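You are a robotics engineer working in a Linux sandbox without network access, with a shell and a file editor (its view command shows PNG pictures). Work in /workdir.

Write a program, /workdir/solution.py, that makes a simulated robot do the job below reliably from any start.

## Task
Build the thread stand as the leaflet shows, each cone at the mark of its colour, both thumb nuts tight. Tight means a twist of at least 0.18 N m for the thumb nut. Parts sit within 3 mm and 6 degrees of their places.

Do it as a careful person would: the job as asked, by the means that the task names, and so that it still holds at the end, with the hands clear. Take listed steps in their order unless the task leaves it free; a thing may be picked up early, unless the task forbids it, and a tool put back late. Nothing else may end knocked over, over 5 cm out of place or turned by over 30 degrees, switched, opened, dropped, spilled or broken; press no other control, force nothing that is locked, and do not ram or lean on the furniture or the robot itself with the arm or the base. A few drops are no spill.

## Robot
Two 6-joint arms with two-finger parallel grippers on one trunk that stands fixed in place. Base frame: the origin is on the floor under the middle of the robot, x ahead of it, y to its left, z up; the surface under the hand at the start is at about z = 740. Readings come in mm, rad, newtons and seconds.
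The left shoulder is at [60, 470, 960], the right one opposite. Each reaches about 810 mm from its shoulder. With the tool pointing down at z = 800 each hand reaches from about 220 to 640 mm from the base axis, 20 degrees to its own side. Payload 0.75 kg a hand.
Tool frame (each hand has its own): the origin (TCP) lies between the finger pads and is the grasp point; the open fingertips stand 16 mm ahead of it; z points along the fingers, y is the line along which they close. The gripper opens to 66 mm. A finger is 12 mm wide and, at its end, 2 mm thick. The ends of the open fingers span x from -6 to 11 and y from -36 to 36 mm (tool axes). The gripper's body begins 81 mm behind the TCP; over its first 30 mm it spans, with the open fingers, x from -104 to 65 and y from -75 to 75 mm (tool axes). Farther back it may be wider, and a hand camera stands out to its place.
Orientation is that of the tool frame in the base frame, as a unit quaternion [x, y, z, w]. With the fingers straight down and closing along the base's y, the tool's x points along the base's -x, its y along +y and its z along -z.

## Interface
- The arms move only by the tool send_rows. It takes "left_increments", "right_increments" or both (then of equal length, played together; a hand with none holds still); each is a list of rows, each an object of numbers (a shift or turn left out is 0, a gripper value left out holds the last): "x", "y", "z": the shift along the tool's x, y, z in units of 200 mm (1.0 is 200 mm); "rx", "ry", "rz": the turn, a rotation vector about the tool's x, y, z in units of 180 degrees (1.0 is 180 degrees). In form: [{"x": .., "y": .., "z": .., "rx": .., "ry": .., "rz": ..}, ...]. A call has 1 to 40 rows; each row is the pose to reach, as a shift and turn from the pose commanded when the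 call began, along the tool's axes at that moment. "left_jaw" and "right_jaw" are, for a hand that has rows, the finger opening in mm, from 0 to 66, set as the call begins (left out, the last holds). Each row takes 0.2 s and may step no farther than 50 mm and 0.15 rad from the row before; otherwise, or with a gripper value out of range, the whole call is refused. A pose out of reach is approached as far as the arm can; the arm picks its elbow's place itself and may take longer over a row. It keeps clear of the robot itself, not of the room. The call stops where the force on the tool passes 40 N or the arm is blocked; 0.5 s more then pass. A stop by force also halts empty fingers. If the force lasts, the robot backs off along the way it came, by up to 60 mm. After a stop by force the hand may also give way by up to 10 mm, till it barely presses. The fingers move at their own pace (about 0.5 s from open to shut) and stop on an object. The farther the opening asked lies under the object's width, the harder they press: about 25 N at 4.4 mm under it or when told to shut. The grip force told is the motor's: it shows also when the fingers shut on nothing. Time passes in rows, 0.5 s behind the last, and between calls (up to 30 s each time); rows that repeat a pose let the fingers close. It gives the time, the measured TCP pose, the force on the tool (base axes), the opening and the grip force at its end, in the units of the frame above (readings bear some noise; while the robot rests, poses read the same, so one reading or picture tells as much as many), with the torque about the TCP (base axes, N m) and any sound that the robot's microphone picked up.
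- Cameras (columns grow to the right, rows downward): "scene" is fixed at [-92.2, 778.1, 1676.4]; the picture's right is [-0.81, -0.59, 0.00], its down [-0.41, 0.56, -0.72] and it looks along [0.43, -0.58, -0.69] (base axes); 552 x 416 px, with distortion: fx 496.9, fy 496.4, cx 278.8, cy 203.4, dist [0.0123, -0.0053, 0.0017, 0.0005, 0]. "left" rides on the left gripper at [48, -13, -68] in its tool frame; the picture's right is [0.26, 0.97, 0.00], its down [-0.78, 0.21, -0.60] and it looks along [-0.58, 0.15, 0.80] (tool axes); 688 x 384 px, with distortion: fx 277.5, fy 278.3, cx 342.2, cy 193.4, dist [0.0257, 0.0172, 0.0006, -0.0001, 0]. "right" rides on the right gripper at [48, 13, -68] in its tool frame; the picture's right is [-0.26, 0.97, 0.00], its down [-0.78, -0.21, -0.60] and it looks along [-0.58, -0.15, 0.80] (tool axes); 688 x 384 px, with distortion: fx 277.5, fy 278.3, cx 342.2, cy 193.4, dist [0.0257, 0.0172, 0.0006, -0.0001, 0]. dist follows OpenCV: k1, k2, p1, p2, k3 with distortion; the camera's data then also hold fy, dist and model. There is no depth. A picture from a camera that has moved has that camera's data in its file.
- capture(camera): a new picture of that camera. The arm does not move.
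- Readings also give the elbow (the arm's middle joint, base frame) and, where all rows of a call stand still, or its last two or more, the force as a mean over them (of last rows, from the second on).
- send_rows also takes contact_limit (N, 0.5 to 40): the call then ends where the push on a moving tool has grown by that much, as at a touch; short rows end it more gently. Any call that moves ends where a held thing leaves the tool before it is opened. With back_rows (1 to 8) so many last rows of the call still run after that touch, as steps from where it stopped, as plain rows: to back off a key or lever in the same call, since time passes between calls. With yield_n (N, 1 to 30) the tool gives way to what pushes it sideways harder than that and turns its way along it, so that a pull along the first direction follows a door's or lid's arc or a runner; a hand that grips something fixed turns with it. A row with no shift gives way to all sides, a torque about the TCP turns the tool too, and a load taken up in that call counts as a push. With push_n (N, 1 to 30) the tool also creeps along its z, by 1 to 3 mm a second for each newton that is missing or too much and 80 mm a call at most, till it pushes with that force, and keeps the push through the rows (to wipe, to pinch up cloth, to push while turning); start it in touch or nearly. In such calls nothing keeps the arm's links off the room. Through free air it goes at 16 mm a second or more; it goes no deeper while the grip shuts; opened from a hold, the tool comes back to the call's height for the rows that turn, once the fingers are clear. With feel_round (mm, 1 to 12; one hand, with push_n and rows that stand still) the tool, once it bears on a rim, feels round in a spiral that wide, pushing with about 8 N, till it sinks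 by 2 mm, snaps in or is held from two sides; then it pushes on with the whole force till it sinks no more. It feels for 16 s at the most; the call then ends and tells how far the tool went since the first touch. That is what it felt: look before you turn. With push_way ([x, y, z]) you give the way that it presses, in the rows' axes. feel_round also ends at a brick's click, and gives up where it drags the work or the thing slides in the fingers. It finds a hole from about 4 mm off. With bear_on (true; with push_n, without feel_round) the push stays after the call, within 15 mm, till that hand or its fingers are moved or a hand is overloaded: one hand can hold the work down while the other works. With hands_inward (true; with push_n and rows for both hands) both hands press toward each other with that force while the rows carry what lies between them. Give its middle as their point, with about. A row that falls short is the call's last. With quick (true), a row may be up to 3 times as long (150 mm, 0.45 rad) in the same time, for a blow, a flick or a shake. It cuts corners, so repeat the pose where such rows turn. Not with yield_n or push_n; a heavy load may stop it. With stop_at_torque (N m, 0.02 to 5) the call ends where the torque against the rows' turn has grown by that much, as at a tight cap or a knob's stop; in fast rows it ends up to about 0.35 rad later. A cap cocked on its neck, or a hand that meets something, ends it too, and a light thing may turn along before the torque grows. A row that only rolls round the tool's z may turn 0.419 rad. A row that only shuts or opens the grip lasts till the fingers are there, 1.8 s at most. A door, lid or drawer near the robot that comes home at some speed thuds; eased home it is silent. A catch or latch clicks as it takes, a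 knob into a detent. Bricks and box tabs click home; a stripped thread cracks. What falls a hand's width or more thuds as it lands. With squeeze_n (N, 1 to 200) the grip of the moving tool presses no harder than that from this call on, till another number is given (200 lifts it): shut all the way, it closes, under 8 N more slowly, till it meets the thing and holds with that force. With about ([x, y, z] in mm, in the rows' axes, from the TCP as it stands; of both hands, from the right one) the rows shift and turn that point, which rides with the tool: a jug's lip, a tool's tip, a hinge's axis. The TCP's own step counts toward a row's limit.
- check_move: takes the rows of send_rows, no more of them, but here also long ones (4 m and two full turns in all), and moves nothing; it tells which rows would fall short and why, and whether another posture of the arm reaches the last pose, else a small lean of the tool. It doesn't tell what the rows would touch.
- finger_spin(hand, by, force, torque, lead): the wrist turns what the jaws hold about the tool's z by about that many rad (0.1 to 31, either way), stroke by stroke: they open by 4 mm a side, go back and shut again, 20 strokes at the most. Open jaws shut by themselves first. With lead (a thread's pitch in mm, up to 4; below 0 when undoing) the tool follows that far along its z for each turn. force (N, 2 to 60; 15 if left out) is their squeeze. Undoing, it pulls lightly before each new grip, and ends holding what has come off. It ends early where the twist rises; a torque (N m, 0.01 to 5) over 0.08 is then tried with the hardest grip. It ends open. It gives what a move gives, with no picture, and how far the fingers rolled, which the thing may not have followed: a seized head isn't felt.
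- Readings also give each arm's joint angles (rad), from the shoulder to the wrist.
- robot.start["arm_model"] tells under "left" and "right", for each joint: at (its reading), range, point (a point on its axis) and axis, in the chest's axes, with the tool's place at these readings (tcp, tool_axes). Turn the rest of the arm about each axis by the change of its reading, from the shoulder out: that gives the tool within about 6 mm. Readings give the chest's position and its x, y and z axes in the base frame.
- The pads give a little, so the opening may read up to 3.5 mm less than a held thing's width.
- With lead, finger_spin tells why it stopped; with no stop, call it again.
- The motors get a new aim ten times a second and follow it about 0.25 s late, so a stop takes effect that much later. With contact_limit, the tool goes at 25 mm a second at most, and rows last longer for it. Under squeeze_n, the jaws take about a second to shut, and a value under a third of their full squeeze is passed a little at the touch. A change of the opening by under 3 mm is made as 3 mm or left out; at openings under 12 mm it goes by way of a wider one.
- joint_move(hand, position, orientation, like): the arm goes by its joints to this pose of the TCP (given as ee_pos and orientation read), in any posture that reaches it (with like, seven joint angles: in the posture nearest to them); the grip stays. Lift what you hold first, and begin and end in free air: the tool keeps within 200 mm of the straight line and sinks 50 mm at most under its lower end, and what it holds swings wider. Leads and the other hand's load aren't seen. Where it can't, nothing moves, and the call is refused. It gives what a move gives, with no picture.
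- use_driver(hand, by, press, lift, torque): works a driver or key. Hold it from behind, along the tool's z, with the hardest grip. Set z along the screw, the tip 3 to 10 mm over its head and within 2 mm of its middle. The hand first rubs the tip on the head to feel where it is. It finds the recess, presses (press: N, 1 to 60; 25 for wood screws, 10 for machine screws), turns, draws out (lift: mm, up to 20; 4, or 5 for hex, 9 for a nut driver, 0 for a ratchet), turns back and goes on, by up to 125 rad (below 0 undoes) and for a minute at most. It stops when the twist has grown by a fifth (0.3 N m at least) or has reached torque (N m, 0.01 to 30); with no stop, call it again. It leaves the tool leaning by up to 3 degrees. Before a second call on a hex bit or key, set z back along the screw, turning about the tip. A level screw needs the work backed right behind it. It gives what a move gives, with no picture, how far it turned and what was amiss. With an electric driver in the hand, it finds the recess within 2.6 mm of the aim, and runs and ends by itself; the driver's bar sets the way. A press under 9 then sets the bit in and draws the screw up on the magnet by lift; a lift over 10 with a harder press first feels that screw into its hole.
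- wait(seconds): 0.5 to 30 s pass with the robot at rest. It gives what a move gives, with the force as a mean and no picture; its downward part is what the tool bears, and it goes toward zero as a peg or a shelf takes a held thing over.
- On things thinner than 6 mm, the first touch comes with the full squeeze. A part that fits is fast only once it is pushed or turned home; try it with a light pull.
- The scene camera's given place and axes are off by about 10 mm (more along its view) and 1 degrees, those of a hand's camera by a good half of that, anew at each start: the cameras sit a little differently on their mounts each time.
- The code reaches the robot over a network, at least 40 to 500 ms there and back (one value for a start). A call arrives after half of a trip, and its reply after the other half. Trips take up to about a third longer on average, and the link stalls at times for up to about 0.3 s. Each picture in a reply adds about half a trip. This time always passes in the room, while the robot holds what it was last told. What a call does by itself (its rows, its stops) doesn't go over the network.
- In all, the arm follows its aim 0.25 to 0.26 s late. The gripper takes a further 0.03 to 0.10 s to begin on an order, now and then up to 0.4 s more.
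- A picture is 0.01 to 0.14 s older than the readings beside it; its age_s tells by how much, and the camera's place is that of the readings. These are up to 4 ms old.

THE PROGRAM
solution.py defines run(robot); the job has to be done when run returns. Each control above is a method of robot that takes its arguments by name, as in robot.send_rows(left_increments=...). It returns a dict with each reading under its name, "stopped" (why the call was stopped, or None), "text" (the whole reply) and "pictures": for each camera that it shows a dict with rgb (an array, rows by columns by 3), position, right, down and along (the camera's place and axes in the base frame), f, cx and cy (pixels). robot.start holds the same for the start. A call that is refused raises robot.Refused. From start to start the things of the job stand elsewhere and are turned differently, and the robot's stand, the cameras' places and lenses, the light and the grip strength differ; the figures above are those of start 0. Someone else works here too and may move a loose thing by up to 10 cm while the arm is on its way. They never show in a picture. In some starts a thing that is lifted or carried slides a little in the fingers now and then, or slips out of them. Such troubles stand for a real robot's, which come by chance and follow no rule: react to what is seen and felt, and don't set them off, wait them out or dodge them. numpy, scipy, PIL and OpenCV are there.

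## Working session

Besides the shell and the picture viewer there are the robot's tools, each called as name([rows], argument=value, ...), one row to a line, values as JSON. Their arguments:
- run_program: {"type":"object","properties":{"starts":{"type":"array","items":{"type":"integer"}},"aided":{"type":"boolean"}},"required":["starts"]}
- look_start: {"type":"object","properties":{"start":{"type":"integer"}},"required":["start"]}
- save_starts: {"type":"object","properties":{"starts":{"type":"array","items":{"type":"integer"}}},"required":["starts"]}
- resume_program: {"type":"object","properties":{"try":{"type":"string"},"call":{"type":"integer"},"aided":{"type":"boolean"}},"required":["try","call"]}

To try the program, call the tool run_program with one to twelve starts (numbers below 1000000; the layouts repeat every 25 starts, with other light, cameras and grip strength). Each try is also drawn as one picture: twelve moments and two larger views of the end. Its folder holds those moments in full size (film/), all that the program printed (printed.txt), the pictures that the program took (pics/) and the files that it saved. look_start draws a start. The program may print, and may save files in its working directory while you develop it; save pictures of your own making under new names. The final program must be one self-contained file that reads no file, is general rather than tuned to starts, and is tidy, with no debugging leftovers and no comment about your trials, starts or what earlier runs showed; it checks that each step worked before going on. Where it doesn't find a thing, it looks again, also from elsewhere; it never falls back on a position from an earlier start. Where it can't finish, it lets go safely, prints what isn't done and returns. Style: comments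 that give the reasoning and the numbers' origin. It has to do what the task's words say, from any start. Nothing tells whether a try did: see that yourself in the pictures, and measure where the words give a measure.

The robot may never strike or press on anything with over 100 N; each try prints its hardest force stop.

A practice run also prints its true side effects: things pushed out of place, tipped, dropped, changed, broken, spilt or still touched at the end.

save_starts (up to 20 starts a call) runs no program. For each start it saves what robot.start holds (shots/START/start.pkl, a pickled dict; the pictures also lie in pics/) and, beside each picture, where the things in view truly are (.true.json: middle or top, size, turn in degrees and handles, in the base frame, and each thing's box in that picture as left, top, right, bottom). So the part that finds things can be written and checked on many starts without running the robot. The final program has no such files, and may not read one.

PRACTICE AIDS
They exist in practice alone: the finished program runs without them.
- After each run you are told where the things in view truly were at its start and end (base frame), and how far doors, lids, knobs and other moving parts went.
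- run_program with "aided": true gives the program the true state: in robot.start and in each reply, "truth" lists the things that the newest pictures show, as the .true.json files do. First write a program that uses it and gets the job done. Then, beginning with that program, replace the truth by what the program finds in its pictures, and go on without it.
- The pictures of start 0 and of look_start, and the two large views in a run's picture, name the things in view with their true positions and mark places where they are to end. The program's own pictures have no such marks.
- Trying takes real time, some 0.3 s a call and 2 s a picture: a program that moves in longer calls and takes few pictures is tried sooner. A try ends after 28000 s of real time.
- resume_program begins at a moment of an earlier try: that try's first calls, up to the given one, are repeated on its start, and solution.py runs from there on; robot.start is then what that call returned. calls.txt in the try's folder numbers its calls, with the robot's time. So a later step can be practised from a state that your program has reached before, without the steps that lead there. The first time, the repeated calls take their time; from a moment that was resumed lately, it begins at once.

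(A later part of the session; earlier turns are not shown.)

```bash
cd /workdir; cat src/g_trace.py src/h_plan.py
```

```text
# ----------------------------------------------------------------------------
# Finding a part that has fallen, however it lies.
# ----------------------------------------------------------------------------

LIKELY, CERTAIN = 0.25, 0.55        # how well its trace is filled; how many of its edges are found


def filled(tally, points):
    """1 where all shots show something strange, 0 where none can tell, and below 0 once a third show wood."""
    strange, views = tally.at(points)
    return (3 * strange - 2 * views) / np.maximum(views, 2)


class Tracer(World):
    """What is neither wood nor a known part leaves a trace in the shots.  A lost part is first
    laid into the space that all traces share, then fitted to the edges of each shot in turn."""

    def __init__(self, robot):
        super().__init__(robot)
        self.random = np.random.default_rng(0)

    def trace_in(self, shot, kind):
        """Like Shot.likeness.  On bare wood all that is strange counts.  Against the grey mat and the white
        parts only a deep colour does, or white against the mat; before the bench only a vivid colour."""
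        camera = inverse(self.leaflet.pose) @ shot.camera
        eye, rays = camera[:3, 3], shot.view.rays() @ camera[:3, :3].T
        ground = eye + rays * (eye[2] - 1) / np.maximum(-rays[:, 2:], 0.01)
        before = ground[:, 0] < BENCH_FRONT + 6
        foreign, known = before | SURROUNDINGS.hides(eye, ground, 0), self.known()
        own = (shot.likeness("white", known) if kind.patch[0] == "white" else
               shot.likeness("deep", [part for part in known if part.kind.patch[0] != "white"]))
        trace = np.maximum(shot.likeness("strange", known) * shot.view.without(foreign | (ground[:, 1] < MAT_EDGE)),
                           own[..., :1] * shot.view.without(foreign))
        return np.maximum(trace, shot.likeness("vivid", known)[..., :1] * shot.view.without(~before) * (kind is CONE))

    def lay_in(self, tally, kind, x, y):
        """The poses near x, y that fill the trace best, with their scores.  Each way
        in which the part may lie is improved on its own, by random nudges."""
        yaws = np.arange(ROUND) * 2 * np.pi / ROUND
        T = np.vstack([kind.lying(x, y, yaws if tilt % 180 else yaws[:ROUND // len(kind.turns)], tilt * DEG)
                       for tilt in kind.lies])
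        sizes = np.r_[(kind.high - kind.middle) + 12, 0.5, 0.5, 0.5]
        for generation in range(24):
            shape = (len(T), 30)
            nudges = (sizes * self.random.standard_normal((*shape, 6)) * (self.random.random((*shape, 6)) < 0.4)
                      * 0.03 ** self.random.random((*shape, 1)))
            nudges[:, 0] = 0
            pivots = self.random.choice(kind.body, shape)
            turns = Rotation.from_rotvec(nudges[..., 3:].reshape(-1, 3)).as_matrix().reshape(*shape, 3, 3)
            trials = T[:, None] @ pose(pivots + nudges[..., :3], turns) @ pose(-pivots)
            heights = kind.lowest(trials) - TABLE_Z     # it most likely touches the bench
            aloft = np.maximum(heights, -20 * (kind is CONE)) * (np.arange(shape[1]) % 2 == 0)
            trials = raised(trials, aloft - heights)
            scores = filled(tally, apply(trials, kind.body)).mean(-1) - np.abs(aloft) / 300
            order = np.argsort(-scores.max(1))[:max(12, len(T) - 3 * (generation > 3))]
            T, scores = trials[order, scores[order].argmax(1)], scores[order].max(1)
        distinct = []
        for score, candidate in zip(scores, T):
            if score > max(LIKELY, scores[0] - 0.25) and all(kind.apart(candidate, other) > 12 for _, other in distinct):
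                distinct.append((score, candidate))
        return distinct

    def bear_out(self, kind, T):
        """Fits a kind near T to the shots, the nearest first.  Gives the share of its edges
        that they all find for one pose (0 unless three show it from different sides), and that pose."""
        trial, noise, others = Frame(Belief(), None, T, kind.askew(4)), kind.askew(0.6), self.known()
        rays = {shot: apply(T, kind.middle) - shot.camera[:3, 3] for shot in self.trail}
        shots = sorted(rays, key=lambda shot: np.linalg.norm(rays[shot]))
        for shot in shots:
            seen = inverse(shot.camera) @ trial.local
            fit = shot.measure(kind, seen, trial.belief.covariance + noise, others)
            if fit and fit.support > SEEN:
                trial.belief.update(np.eye(6), fit.information, fit.pull_from(seen), noise)
        fits = {shot: shot.measure(kind, inverse(shot.camera) @ trial.local, noise, others) for shot in shots}
        sides = unit(np.array([rays[shot] for shot in shots if fits[shot] and fits[shot].support > SEEN]).reshape(-1, 3))
        if len(sides) < 3 or cdist(sides, sides).max() < 0.5:
            return 0, T
        supports, amounts = zip(*((fit.support, fit.amount) for fit in fits.values() if fit))
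        return np.average(supports, weights=amounts), trial.local

    def trace(self):
        """Searches the last shots for the lost parts.  Gives the points of what needs more looks, the likeliest first."""
        hints = []
        for part in self.lost() if self.trail else []:
            kind = part.kind
            if not kind.lies:
                continue
            tally = Tally({shot: self.trace_in(shot, kind) for shot in self.trail})
            rating = np.max([cv2.GaussianBlur(filled(tally, bench_plane(level)).clip(0, 1), (0, 0), min(kind.high[:2]) / 2.5 / CELL)
                             for level in (6, 18, 32)], 0)
            cells = itertools.islice(peaks(rating, self.leaflet.pose, LIKELY, 1.5 * kind.high.max()), 3)
            laid = sorted((pair for cell in cells for pair in self.lay_in(tally, kind, BENCH_X[cell], BENCH_Y[cell])),
                          key=lambda pair: -pair[0])
            support, T = max((self.bear_out(kind, T) for _, T in laid[:10 * (len(self.trail) > 2)]),
                             key=lambda pair: pair[0], default=(0, None))
            if support > CERTAIN:
                self.recover(part, T)
            else:
                hints += [(score, apply(T, kind.body)) for score, T in laid]
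        return [points for _, points in sorted(hints, key=lambda hint: -hint[0])]

    def recover(self, part, T):
        """Takes a lost part to be near T: level on the bench if it looks so, else askew."""
        kind, (x, y, _) = part.kind, apply(T, part.kind.middle)
        if kind.round:      # so that one of its turns has the fingers' closing line level
            T = standing(*T[:3, 3], np.arctan2(T[1, 2], T[0, 2])) @ pose(R=turn(1, tilt_of(T)))
        level = kind.lying(x, y, yaw_of(T), 0.0)
        if kind.apart(T, level) < 3.5:
            part.stand(level, kind.level(3))
        else:
            part.rest(None, T, kind.askew(2), kind.askew(3), LIFT)
        if kind is POST and tilt_of(T) < 25 * DEG:      # it may stand in the rack or a socket
            part.lift = RACK_LIFT
        for shot in self.trail:
            self.match(shot, part)
# ----------------------------------------------------------------------------
# Planning: grips, free spots, places to look from, and ways between them.
# ----------------------------------------------------------------------------

class Hold:
    """How a kind is gripped: across this width, at one of these heights on its axis and with one of
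    these leans (degrees, the best first), reach mm short of the fingertips.  A short part that
    lies against something can also be taken by its two ends, which are length apart."""

    def __init__(self, width, opening, reach, heights, leans, azimuth=0.0, lean_cost=0.1, length=None):
        self.width, self.length, self.opening = width, length, opening
        self.pinch = np.array([3.2, 0.0, 16 - reach])       # the pads' middle line is at x = 3.2
        choices = [(pose(height * UP, leaning(azimuth, lean * DEG)),
                    abs(height - heights[0]) / 25 + abs(lean - leans[0]) * lean_cost)
                   for height, lean in itertools.product(heights, leans)]
        choices += [(pose(length / 2 * UP, turn(0, way * np.pi / 2)), 1.0) for way in (1, -1) if length]
        self.grips, self.costs = (np.array(column) for column in zip(*choices))
        self.grips = self.grips @ pose(-self.pinch)


# The hand's rail is 67 mm behind the TCP, so over a spindle the hand has to lean.
HOLDS = {DISH: Hold(21, 44, 6, [13], [30, 25, 35, 40, 45, 50]),
         HOLDER: Hold(28, 46, 6, [10], [25, 10, 15, 20, 30, 35, 40, 45, 50]),
         POST: Hold(16, 34, 12, [165, 150, 180], [35, 25, 40, 45, 50, 55, 60]),
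         CONE: Hold(46.8, 66, 12, [125], [30, 20, 40, 50]),
         BAR: Hold(24, 44, 7, [4, 6.5, 9], [10, 0, 20, 30], azimuth=np.pi / 2),
         NUT: Hold(27.4, 44, 5, [12], [0, 10, 20, 30, 35, 40, 45, 50])}
# A fallen part is gripped near its centre of mass, with whatever lean its two poses call for.
LEANS = np.arange(-180, 180, 5)
FALLEN_HOLDS = {HOLDER: Hold(28, 46, 6, [10], LEANS, lean_cost=0, length=HOLDER_TOP),
                NUT: Hold(27.4, 44, 5, [12], LEANS, lean_cost=0, length=NUT_TOP),
                CONE: Hold(46.8, 66, 12, [100, 125, 75, 50], LEANS[::2], lean_cost=0),
                POST: Hold(16, 34, 3, [130, 160, 100, 190, 70, 40], LEANS[::2], lean_cost=0)}

APPROACH = 55.0         # the hand comes and goes along its fingers, this far
NARROW, AMPLE = 4.0, 14.0       # the least clearance at a grip, and what is as good as any
JOINT_MM = np.array([450, 450, 350, 120, 150, 80])      # about how far a radian of each joint moves the hand


def hold_for(part):
    return part.fallen and FALLEN_HOLDS.get(part.kind) or HOLDS[part.kind]


class Move:
    """A part's way to a goal: by which arm, with which tool pose in the part's frame."""

    def __init__(self, score, arm, part, grip, goal):
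        self.score, self.arm, self.part, self.grip, self.goal = score, arm, part, grip, goal
        self.hold = hold_for(part)


def best_of(moves):
    return max((move for move in moves if move and move.score > -np.inf), key=lambda move: move.score, default=None)


class Planner(Tracer):
    def __init__(self, robot):
        super().__init__(robot)
        self.setbacks = 0       # since the last step was done; each makes the choices more random

    def distance(self, points, reach, but=()):
        """From points (n x 3) to the nearest thing but the bench; parts count only within reach."""
        free = SURROUNDINGS.distance(apply(inverse(self.leaflet.pose), points))
        for part in self.parts:
            if part not in but and not (part.lost and part.parent is None):
                local = apply(inverse(part.pose), points)
                near = ((local > part.kind.low - reach) & (local < part.kind.high + reach)).all(1)
                if near.any():
                    free[near] = np.minimum(free[near], part.kind.shape.distance(local[near]))
        return free

    def clearance(self, arm, q, gap, but=(), travelling=False):
        """The arm's least distance to anything, for joint angles (..., 6).  On the
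        way its load counts too, and so do the other arm and parts that may be anywhere."""
        centres, radii = arm.spheres(q, gap, travelling)
        points, radii = centres.reshape(-1, 3), np.broadcast_to(radii, centres.shape[:-1]).ravel()
        free = np.minimum(self.distance(points, 70, [*but, arm.load]), points[:, 2] - TABLE_Z) - radii
        if travelling:
            other = self.other(arm)
            others, sizes = other.spheres(other.q, other.gap)
            free = np.minimum(free, (cdist(points, others) - sizes).min(1) - radii - 15)
            if self.lost():     # going lower than their tops is possible, but dear
                top = TABLE_Z + max(part.kind.high[2] for part in self.lost())
                free = np.minimum(free, np.maximum(points[:, 2] - radii - top, 15))
        else:
            free[radii == 0] *= 3       # the fingertips are placed by sight, and need less room
        return free.reshape(centres.shape[:-1]).min(-1)

    def rate(self, arm, kind, stands, grips, rise, but=()):
        """For parts standing at these poses (n) and these grips (m): the score of the best
        of the part's turns, and that turned grip.  The hand has to come in along its
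        fingers and go up by rise, with room and well within its joints' ranges."""
        turned = kind.turns @ grips[:, None]
        T = stands[:, None, None] @ turned
        usable = (T[..., 2, 2] < -0.3) & (np.abs(T[..., 2, 1]) < 0.62)     # from above, closing about level
        usable[usable] = in_range(arm.joints(T[usable]), 0.04)
        scores = np.where(usable, 0.0, -np.inf)
        for index in np.array_split(np.flatnonzero(scores == 0), 1 + (scores == 0).sum() // 300):
            at = T.reshape(-1, 4, 4)[index]
            q = arm.joints(np.array([at, backed(at, APPROACH / 2), backed(at, APPROACH),
                                     raised(at, rise / 2), raised(at, rise + 12)]))
            room = np.full(len(at), -np.inf)
            possible = in_range(q, 0.04).all(0)
            if possible.any():
                room[possible] = self.clearance(arm, q[:, possible], HOLDS[kind].opening, but).min(0)
            strain = (12 * np.maximum(0.6 - q[..., 2], 0) + 12 * np.maximum(0.45 - q[..., 4], 0)
                      + 1.5 * np.abs(q[..., 3]) + 0.7 * np.abs(q[..., 5])).max(0)
            strain += 8 * at[:, 2, 1] ** 2      # the first finger to touch would push the part up or down
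            scores.flat[index] = np.where(room > NARROW, np.minimum(room, AMPLE) - strain, -np.inf)
        scores -= self.random.uniform(0, 1.5 * min(self.setbacks, 4), scores.shape)
        return scores.max(-1), turned[np.arange(len(grips)), scores.argmax(-1)]

    def ways_to_take(self, arm, part):
        """The score and the grip for each way to take the part from where it is."""
        scores, grips = self.rate(arm, part.kind, part.pose[None], hold_for(part).grips, part.lift)
        return scores[0], grips[0]

    def link(self, arm, part, hold, scores, stands, rise):
        """Given the scores of the ways to hold at one end of a move: for each of these
        poses at its other end, the best score of the whole move and that way's number."""
        usable = np.flatnonzero(scores > -np.inf)
        if not len(usable) or not len(stands):
            return np.full(len(stands), -np.inf), np.zeros(len(stands), int)
        there = self.rate(arm, part.kind, stands, hold.grips[usable], rise, [part])[0]
        both = 0.8 * np.minimum(there, scores[usable]) + 0.1 * (there + scores[usable]) - hold.costs[usable]
        return both.max(1), usable[both.argmax(1)]

    def moves(self, part, stands, rise):
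        """For each of these poses, the best single move that takes the part there, or None."""
        found = []
        for arm in self.arms:
            picks, grips = self.ways_to_take(arm, part)
            scores, ways = self.link(arm, part, hold_for(part), picks, stands, rise)
            found.append([Move(score, arm, part, grips[way], stand) for score, way, stand in zip(scores, ways, stands)])
        return [best_of(options) for options in zip(*found)]

    @contextlib.contextmanager
    def supposing(self, poses):
        """Plans as if the parts in this dict stood at the poses given for them."""
        real = {part: (part.parent, part.local) for part in poses}
        for part, T in poses.items():
            part.parent, part.local = None, T
        yield
        for part in poses:
            part.parent, part.local = real[part]

    def without(self, part):
        return self.supposing({part: raised(part.pose, -500)})

    def spots(self, part, arms, count, tilt=0.0, sway=0.0):
        """Some poses in which the part has room on the bench, within reach of one arm out of each of
        these lists.  Its tilt may be larger by up to sway.  A part on its side may roll, and keeps off the edge."""
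        kind = part.kind
        points = apply(self.leaflet.pose, self.random.uniform((BENCH_FRONT, MAT_EDGE, 0), (-20, 400, 0), (9000, 3)))
        points = points[self.distance(points + 2 * UP, 70, [part]) > min(kind.high[:2]) + 5]
        for choice in arms:
            points = points[sum(np.linalg.norm(points - arm.shoulder[:3, 3], axis=1) < 760 for arm in choice)
                            + np.zeros(len(points)) > 0]
        points = points[:1500]
        yaws, sways = self.random.uniform(0, (2 * np.pi, sway), (len(points), 2)).T
        T = kind.lying(*points.T[:2], yaws, tilt + sways)
        body = apply(T, np.vstack([kind.outline, kind.body]))
        room = self.distance(body.reshape(-1, 3), 30, [part]).reshape(body.shape[:2]).min(1)
        front = apply(inverse(self.leaflet.pose), body)[..., 0].min(1) - BENCH_FRONT
        return T[(room > 9 + kind.high[2] / 40) & (front > (40 if tilt else 10 - 0.4 * kind.radius))][:count]

    def relays(self, part, goals, rise, meanwhile=(), tilt=0.0, sway=0.0):
        """Moves to free spots from which the part can go on to one of these poses, by another
        grip or the other hand, once other parts stand as the dict meanwhile has them."""
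        hold = (FALLEN_HOLDS if tilt else HOLDS)[part.kind]
        takers = [arm for arm in self.arms if self.ways_to_take(arm, part)[0].max() > -np.inf]
        with self.supposing(dict(meanwhile)):
            ways = {arm: self.rate(arm, part.kind, goals, hold.grips, rise, [part])[0].max(0) for arm in self.arms}
        givers = [arm for arm in ways if ways[arm].max() > -np.inf]
        spots = self.spots(part, [takers, givers], 200 if tilt else 120, tilt, sway)
        if not len(spots):
            return []
        resting = part.kind.lying(*apply(spots, [part.kind.middle])[:, 0].T[:2], np.arctan2(-spots[:, 0, 1], spots[:, 1, 1]), tilt)
        with self.supposing(dict(meanwhile)):
            onward = np.max([self.link(arm, part, hold, ways[arm], resting, LIFT)[0] for arm in givers], 0)
        if tilt:        # any new way of lying may help more than none
            onward = np.maximum(onward, self.random.uniform(-25, -15, len(onward)))
        moves = self.moves(part, spots[onward > -np.inf], LIFT)
        waiting = [other.pose[:2, 3] for other in self.known([part]) if other.parent is None]
        for move, score in zip(moves, onward[onward > -np.inf]):
            if move:        # the nearer the better, but the fingers will need room round the other parts too
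                crowding = max(0, part.kind.radius + 55 - cdist([move.goal[:2, 3]], waiting).min())
                move.score = min(move.score, score) - np.linalg.norm((move.goal - part.pose)[:2, 3]) / 250 - crowding / 4
        return [move for move in moves if move]

    def vantage(self, arm, points, distance, slant):
        """A free tool pose whose camera has most of these points in plain view, from about
        this far, looking about slant degrees off the vertical.  None if there is none."""
        count, mount = 1500, arm.camera.local
        R = leaning(self.random.uniform(-np.pi, np.pi, count), self.random.normal(slant - 33, 9, count) * DEG)
        way = unit(R @ mount[:3, :3] @ (0, -0.2, 1) + self.random.normal(0, 0.2, (count, 3)))
        T = pose(np.mean(points, 0) - distance * way - R @ mount[:3, 3], R)
        q = arm.joints(T)
        usable = np.flatnonzero(in_range(q, 0.12) & (np.abs(q[:, 3]) < 1.2))[:150]
        usable = usable[self.clearance(arm, q[usable], FULL_GAP, travelling=True) > 22] if len(usable) else usable
        fringe = (np.asarray(points)[:, None] + 0.06 * distance * np.vstack([np.eye(3)[:2], -np.eye(3)[:2], [0, 0, 0]])).reshape(-1, 3)
        scores = [Shot(arm, q[k], self.other(arm), self.open_view[arm]).plain(fringe, self.known()).mean()
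                  - abs(np.arccos(-way[k, 2]) / DEG - slant) / 150 - np.abs(q[k] - arm.q).max() / 30 for k in usable]
        if not len(usable) or max(scores) < 0.15:
            return None
        earlier = [unit(np.mean(points, 0) - shot.camera[:3, 3]) for shot in self.trail]    # a search needs new sides
        novelty = cdist(way[usable], earlier + [UP]).min(1).clip(0, 0.7)
        return T[usable[np.argmax(np.array(scores) * (0.5 + novelty))]]

    def stepping_stones(self, arm, goal, count=900):
        """Joint angles between which a way from the arm to the goal may lead: random ones,
        mostly higher and nearer the shoulder, and those straight up or back from either end."""
        T = arm.tool(arm.q + np.clip(self.random.uniform(-0.25, 1.25, (count, 1)), 0, 1) * (goal - arm.q))
        scale, home = self.random.uniform(15, 150, (count, 1)), unit((arm.shoulder - T)[:, :3, 3] * (1, 1, 0))
        T = shifted(T, scale * (0.8 * self.random.standard_normal((count, 3)) + 0.5 * home + UP))
        T[:, :3, :3] = turn(2, self.random.normal(0, scale[:, 0] / 300)) @ T[:, :3, :3]
        steps = np.array([20, 45, 80, 130, 200, 270, 340])
        ends = [away(arm.tool(end), steps) for away in (raised, backed) for end in (arm.q, goal)]
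        q = arm.joints(np.vstack(ends + [T]))
        return q[in_range(q, 0.05)][:400]

    def route(self, arm, goal, rounds=2):
        """Joint angles row by row from the arm to the goal.  A lazy roadmap: the cheapest way
        over the stones is checked, and costs more the closer it passes to anything."""
        nodes = np.vstack([arm.q, goal, self.stepping_stones(arm, goal)])
        room = self.clearance(arm, nodes, arm.gap, travelling=True)
        nodes, room = (a[(room > 14) | (np.arange(len(room)) < 2)] for a in (nodes, room))
        lengths, roomy, checked = cdist(nodes * JOINT_MM, nodes * JOINT_MM), np.clip(room, 10, 90), {}
        costs = lengths + 60 + lengths ** 2 / (roomy + roomy[:, None])      # until checked, long tight legs are suspect

        def along(a, b):
            return np.linspace(nodes[a], nodes[b], int(lengths[a, b] / 10) + 2)

        def check(a, b):
            free = self.clearance(arm, along(a, b), arm.gap, travelling=True)
            gone = np.linspace(0, lengths[a, b], len(free))
            floor = np.minimum(11, np.minimum(room[a] + 0.15 * gone, room[b] + 0.15 * gone[::-1]) - 1.5)
            costs[a, b] = costs[b, a] = (np.inf if (free < floor).any()
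                                         else lengths[a, b] + 60 + 1.5 * np.maximum(32 - free, 0).sum())
            checked[a, b], checked[b, a] = free, free[::-1]

        for _ in range(700):
            total, before = dijkstra(costs, indices=0, return_predecessors=True)
            if total[1] == np.inf:
                break
            way = [1]
            while way[0]:
                way.insert(0, before[way[0]])
            legs = list(zip(way, way[1:]))
            if all(leg in checked for leg in legs):
                if all(leg in checked for leg in itertools.combinations(way, 2)):
                    return np.vstack([paced(along(a, b), lengths[a, b], checked[a, b]) for a, b in legs])
                legs = itertools.combinations(way, 2)       # a free way: now try its short cuts
            for leg in set(legs) - set(checked):
                check(*leg)
        if rounds > 1:
            return self.route(arm, goal, rounds - 1)
        raise Trouble(f"the {arm.side} arm finds no free way")


def paced(line, length, room):
    """Rows along a straight line of joint angles: slower where there is little room,
    and starting and ending gently, since the arm lags and would cut the corner."""
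    marks, done, rows = np.linspace(0, length, len(line)), 0.0, []
    while done < length:
        near = room[np.abs(marks - done - 15) < 45].min()
        done += min(np.clip(near, 12, 42), 12 + 0.8 * done, 6 + 0.55 * (length - done))
        rows.append(line[0] + (line[-1] - line[0]) * min(done / length, 1))
    return np.array(rows + [line[-1]])
```

```bash
cd /workdir; cat src/i_handle.py
```

```text
# ----------------------------------------------------------------------------
# Handling: looking round, picking, carrying, fitting and screwing parts.
# ----------------------------------------------------------------------------

# Tool poses (x, y, z, azimuth, lean), higher than any part, whose pictures cover the work place.
SURVEY = {"left": [(300, 200, 1080, 0, 5), (420, 140, 1060, 10, 10), (440, 420, 1070, -10, 15),
                   (270, 450, 1080, -25, 0)],
          "right": [(400, -100, 1040, 45, 15), (270, -40, 1080, 10, 0), (400, -220, 1050, 10, 12),
                    (270, -260, 1060, 15, 0)]}
PARKED = {"left": (250, 560, 1060, 0, 5), "right": (250, -400, 1040, 0, 5)}

# On its place: how a part may be off by its play, or by not being quite down.
PLAY = {DISH: spread(0.5, 2, 1), HOLDER: spread(0.5, 2, 1), POST: POST_PLAY + spread(0, 2),
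        CONE: spread(1.5, 2, 1), BAR: spread(2, 2, 0.4, 0.4), NUT: spread(0.7, 2, 1)}

# The twist read on a free nut is the wrist's friction, up to 0.07 N m with a noise of 0.025.
# Once the nut bears on the bar it grows by about 0.6 N m a radian; 0.18 is asked for.
BEARING, TIGHT = 0.13, 0.33
TURN_STEP = 0.11
PITCH, MOST_TURNS = 1.0, 11         # an M6 thread; the nut has under 7 mm to go


def tool_at(x, y, z, azimuth, lean):
    return pose((x, y, z), leaning(azimuth * DEG, lean * DEG))


class Place:
    """Where a part belongs, on a parent or on the bench (None).  The part goes on from rise mm
    higher up, finds its way in from catch mm off, and comes to rest short mm too high."""

    def __init__(self, name, kind, parent, local, rise=0.0, catch=1.0, short=0.0):
        self.name, self.kind, self.parent, self.local = name, kind, parent, local
        self.rise, self.catch, self.short = rise, catch, short
        self.part, self.done, self.faults = None, False, 0

    @property
    def pose(self):
        return self.parent.pose @ self.local if self.parent else self.local

    def gates(self, arm):
        """The points of the part that have to find their way in, one after the other.  Each
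        comes with a function: the part's pose as that point enters, aimed an offset beside."""
        return [(np.zeros(3), lambda offset: shifted(self.pose, (*offset, self.rise)))] if self.rise else []


class Hunt:
    """Where to try next for a hole that is believed at offset 0: each try that
    meets the rim makes the offsets within catch of it less likely."""

    def __init__(self, catch):
        self.catch = catch
        self.offsets = np.dstack(np.mgrid[-14:15, -14:15]).reshape(-1, 2) * catch / 3
        self.odds = (1 + (self.offsets ** 2).sum(1) / catch ** 2 / 3) ** -2.5

    def caught(self, offsets):
        return np.exp(-(cdist(offsets, self.offsets) / self.catch) ** 4)

    def best(self):
        return self.offsets[np.argmax(self.caught(self.offsets) @ self.odds)]

    def failed(self, offsets):
        self.odds *= 1 - 0.85 * self.caught(offsets).mean(0)


class Handler(Planner):
    def travel(self, arm, T):
        arm.find_aim()
        arm.follow(self.route(arm, arm.joints(T)))

    def park(self, arm):
        T = tool_at(*PARKED[arm.side])
        if np.linalg.norm((arm.pose - T)[:3, 3]) > 40:
            self.travel(arm, T)

    def by_nearness(self, point):
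        return sorted(self.arms, key=lambda arm: np.linalg.norm(arm.shoulder[:3, 3] - point))

    def inspect(self, points, distance, slant, arms=None):
        """Goes to look at these points with the first arm that has a view of them.  Gives the shot, or None."""
        for arm in arms or self.by_nearness(np.mean(points, 0)):
            self.park(self.other(arm))
            T = self.vantage(arm, points, distance, slant)
            if T is not None:
                self.travel(arm, T)
                if arm.gap < FULL_GAP - 3 and not arm.load:
                    arm.set_jaw(FULL_GAP)
                return self.look(arm)
        return None

    def survey(self):
        """Finds the parts, and with them where each arm truly is.  A second survey looks from other places."""
        shots = []
        self.park(self.right)
        for arm in self.arms:
            for place in SURVEY[arm.side]:
                other = self.random.uniform(-1, 1, 5) * (40, 50, 0, 25, 5) * min(self.setbacks, 1)
                self.travel(arm, tool_at(*place + other))
                shots.append(self.shoot(arm, fingers=True))
            self.park(arm)
            if not any(self.anchor(shot) for shot in shots if shot.arm is arm):
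                raise Trouble(f"the {arm.side} camera does not show the foot")
        for shot in shots:
            self.match(shot, self.foot)
            self.match(shot, self.leaflet)
        self.find(shots)
        self.refilter(shots)

    def seek(self):
        """Takes some looks for lost parts: at what may be one, else where they are likeliest by then."""
        points = apply(self.leaflet.pose, WORK_PLACE)
        near, followed = cdist(points, points) < 90, []
        for looks in itertools.count():
            hints = [hint for hint in self.trace()
                     if sum(np.linalg.norm(hint.mean(0) - old) < 50 for old in followed) < 4]
            if not self.lost() or looks == 10:
                return
            # From this far all of the part is in view, and the fingers are above it however it stands.
            distance = 190 + 0.8 * max(max(part.kind.high[2], part.kind.radius) for part in self.lost())
            if hints:
                followed.append(hints[0].mean(0))
                self.inspect(hints[0], distance, self.random.uniform(18, 40))
            else:
                patch = near[np.argmax(near @ self.odds)]
                self.inspect(points[patch], max(distance, 290), self.random.uniform(15, 40))
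                self.odds[patch] *= 0.6

    def pick(self, move):
        arm, part, hold, planned = move.arm, move.part, move.hold, move.part.pose

        def tool(distance):
            return backed(part.pose @ move.grip, distance)

        def still_there():
            shot = self.look(arm)
            if part not in self.known() or np.linalg.norm((part.pose - planned)[:3, 3]) > 8:
                raise Trouble(f"the {part.kind.name} has been moved")
            return part in shot.fits

        self.park(self.other(arm))
        if arm.gap > hold.opening + 3:
            arm.set_jaw(hold.opening)
        far = arm.joints(tool(APPROACH + 90))       # a first look, before the hand is among the things
        if in_range(far, 0.05) and self.clearance(arm, far, arm.gap, travelling=True) > 15:
            self.travel(arm, tool(APPROACH + 90))
            still_there()
        self.travel(arm, tool(APPROACH))
        if arm.gap < hold.opening - 3:
            arm.set_jaw(hold.opening)
        seen = still_there()
        arm.way_out = arm.pose[:3, 3]
        arm.glide(tool(APPROACH / 3))
        if not (still_there() or seen):
            self.lose(part)
            raise Trouble(f"the {part.kind.name} is not in view")
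        arm.glide(tool(5), 4)
        arm.settle(tool(0), hold.pinch, 1.8)
        self.grip(arm, part, hold.length if abs(move.grip[2, 1]) > 0.9 else hold.width)
        # The pads centre the part and set it parallel to themselves.
        pinch, lift = pose(hold.pinch), raised(arm.pose, part.lift)
        off = untwist(inverse(arm.pose @ pinch) @ part.pose @ move.grip @ pinch) * (1, 0, 1, 0, 1, 0)
        local = pinch @ twist(off) @ inverse(move.grip @ pinch)
        slip = part.kind.slip(inverse(local) @ pinch)
        part.rest(arm, local, slip / 30, slip, 0)
        arm.load, arm.held_gap, arm.pinch, arm.way_out = part, arm.gap, hold.pinch, lift[:3, 3]
        arm.glide(lift, 5, free=False)
        arm.way_out = None
        self.look(arm)

    def grip(self, arm, part, width):
        arm.set_jaw(0)
        if not -4 < arm.gap - width < 2:       # the pads give by up to 3.5 mm
            raise Trouble(f"the fingers missed the {part.kind.name}")

    def face(self, arm, place):
        """Of the turns about its axis that leave the load the same, takes the best for this place as its own."""
        part = arm.load
        scores, grips = self.rate(arm, part.kind, place.pose[None], inverse(part.local)[None], place.rise)
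        if scores[0, 0] == -np.inf:
            raise Trouble(f"the {part.kind.name} cannot be set down as it is held")
        part.rename(inverse(grips[0, 0] @ part.local))
        part.held_at(part.local)

    def put(self, arm, place):
        part, planned, offset = arm.load, place.pose, (0, 0)

        def tool(height):
            return shifted(place.pose, (*offset, height)) @ inverse(part.local)

        def off_place():
            return (part.pose - place.pose)[:3, 3]

        self.face(arm, place)
        self.travel(arm, tool(place.rise + 22))
        self.look(arm)
        if place.parent and (place.parent not in self.known() or np.linalg.norm((place.pose - planned)[:3, 3]) > 8):
            raise Trouble(f"the {place.parent.kind.name} has been moved")
        arm.way_out = tool(place.rise + 22)[:3, 3]
        for hole, entry in place.gates(arm):
            self.thread(arm, hole, entry, place.catch)
        if place.rise and place.catch < 2:      # a snug part shows where its pin truly is
            offset = off_place()[:2]
        height, last = off_place()[2], place.short + 4
        for height in np.linspace(height, last, int(np.ceil((height - last) / 25)) + 1)[1:] if height > last else []:
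            arm.glide(tool(height), 5, free=False)
        for press, allowed in ((1.5, 3.5), (5.0, 10.0)):       # let go a little high, it drops home
            arm.glide(tool(place.short - press), 2.5, free=False)
            self.look(arm)
            highest = (apply(part.pose, part.kind.outline) - apply(place.pose, part.kind.outline))[:, 2].max()
            if highest < place.short + allowed:
                return self.release(arm, place)
        raise Trouble(f"the {part.kind.name} does not go down")

    def thread(self, arm, hole, entry, catch):
        """Taps until this point of the load has gone in by half the depth of a tap."""
        part, hunt = arm.load, Hunt(catch)
        for _ in range(12):
            offset = hunt.best()
            beside = arm.tap(entry(offset) @ inverse(part.local), apply(part.local, hole), 0.4 * catch)
            self.look(arm)
            off = apply(part.pose, hole) - apply(entry((0, 0)), hole)
            if off[2] < -TAP / 2:
                return
            hunt.failed([offset + beside, off[:2]])
            arm.glide(raised(arm.pose, TAP - off[2]), 4, free=False)
            self.look(arm)
        raise Trouble(f"the {part.kind.name} does not go on")

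    def release(self, arm, place):
        part, way_out = arm.load, backed(arm.pose, APPROACH)
        self.seat(part, place)
        arm.load, arm.way_out = None, way_out[:3, 3]
        arm.set_jaw(arm.opening)
        arm.glide(way_out, 7)
        arm.way_out = None
        self.look(arm)

    def seat(self, part, place):
        """Takes a part that has left the fingers to be on this place, till pictures tell better."""
        if part.fallen:
            part.rest(None, part.pose, part.kind.askew(3), part.kind.askew(3), LIFT)
        elif place.parent is None:
            level = standing(*part.pose[:2, 3], part.kind.lowest(place.pose), yaw_of(part.pose))
            part.stand(level, part.kind.level(2 + 10 * tilt_of(part.pose)))
        else:
            local, play = inverse(place.parent.pose) @ raised(place.pose, place.short), PLAY[part.kind]
            part.rest(place.parent, local, play / 2, play, place.rise + 16)
            part.place, place.part = place, part
            self.foot.loosen(FOOT.level(0.5))

    def stroke(self, arm, nut):
        """Tool poses about a nut's foot for one clockwise stroke.  The fingers point straight down
        if the arm reaches that far; else they lean, and the whole hand swings round the nut."""
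        angles = np.arange(20, -21, -1) * TURN_STEP
        azimuth = np.arctan2(*(nut.pose - arm.shoulder)[1::-1, 3])
        for lean in np.array([0, 15, 20, 25, 30, 35, 40]) * DEG:
            grips = pose((13 + 5 * np.sin(lean)) * UP, leaning(azimuth + angles, lean)) @ pose(-11 * UP)
            q = arm.joints(np.array([shifted(grips, nut.pose[:3, 3] + height * UP) for height in (-7, 0, 45)]))
            good = (in_range(q, 0.05) & (np.abs(q[..., 3]) < 1.1)).all(0)
            good &= self.clearance(arm, q[1], HOLDS[NUT].opening, [nut]) > NARROW
            within = np.abs(angles) < np.abs(angles[~good]).min(initial=np.inf)
            if within.sum() * TURN_STEP > 1.6:
                return grips[within]
        raise Trouble(f"the {arm.side} arm cannot turn the {nut.kind.name}")

    def tighten(self, nut):
        """Screws a nut down stroke by stroke, till the twist shows that it is tight."""
        arm = self.by_nearness(nut.pose[:3, 3])[0]
        grips, twists, turned = self.stroke(arm, nut), [0.0] * 8, 0.0

        def tools(height=0.0):
            return shifted(grips, nut.pose[:3, 3] + height * UP)

        def tight():        # a weak grip may slip at a lower twist, which has to last then
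            return np.mean(twists[-2:]) > TIGHT or np.median(twists[-8:]) > TIGHT - 0.07

        self.park(self.other(arm))
        self.travel(arm, tools(40)[0])
        arm.set_jaw(HOLDS[NUT].opening)
        if nut not in self.look(arm).fits:
            raise Trouble(f"the {nut.kind.name} is not in view")
        arm.way_out, done = arm.pose[:3, 3], 0
        arm.glide(tools(4)[0], 6)
        while not tight() and turned < 2 * np.pi * MOST_TURNS:
            if done:
                arm.follow(arm.joints(tools(2))[done::-1])
            self.look(arm)
            arm.settle(tools()[0], 11 * UP, 2.0)
            self.grip(arm, nut, HOLDS[NUT].width)
            path, done = arm.joints(tools()) - arm.joints(tools()[0]) + arm.q, 0
            while done < len(path) - 1 and not tight():
                rows = path[done + 1:][:4 if max(twists[-2:]) < BEARING else 1]
                arm.follow(rows, free=False)
                twists.append(arm.torque[2])
                done += len(rows)
            arm.way_out = tools(40)[done][:3, 3]
            arm.set_jaw(arm.opening)
            turned += done * TURN_STEP
            nut.local = raised(nut.local, -PITCH * done * TURN_STEP / (2 * np.pi))
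            nut.loosen(spread(0.2, 0.5))
        arm.glide(tools(40)[done], 6)
        arm.way_out = None
        if not tight():
            raise Trouble(f"the {nut.kind.name} does not get tight")
```

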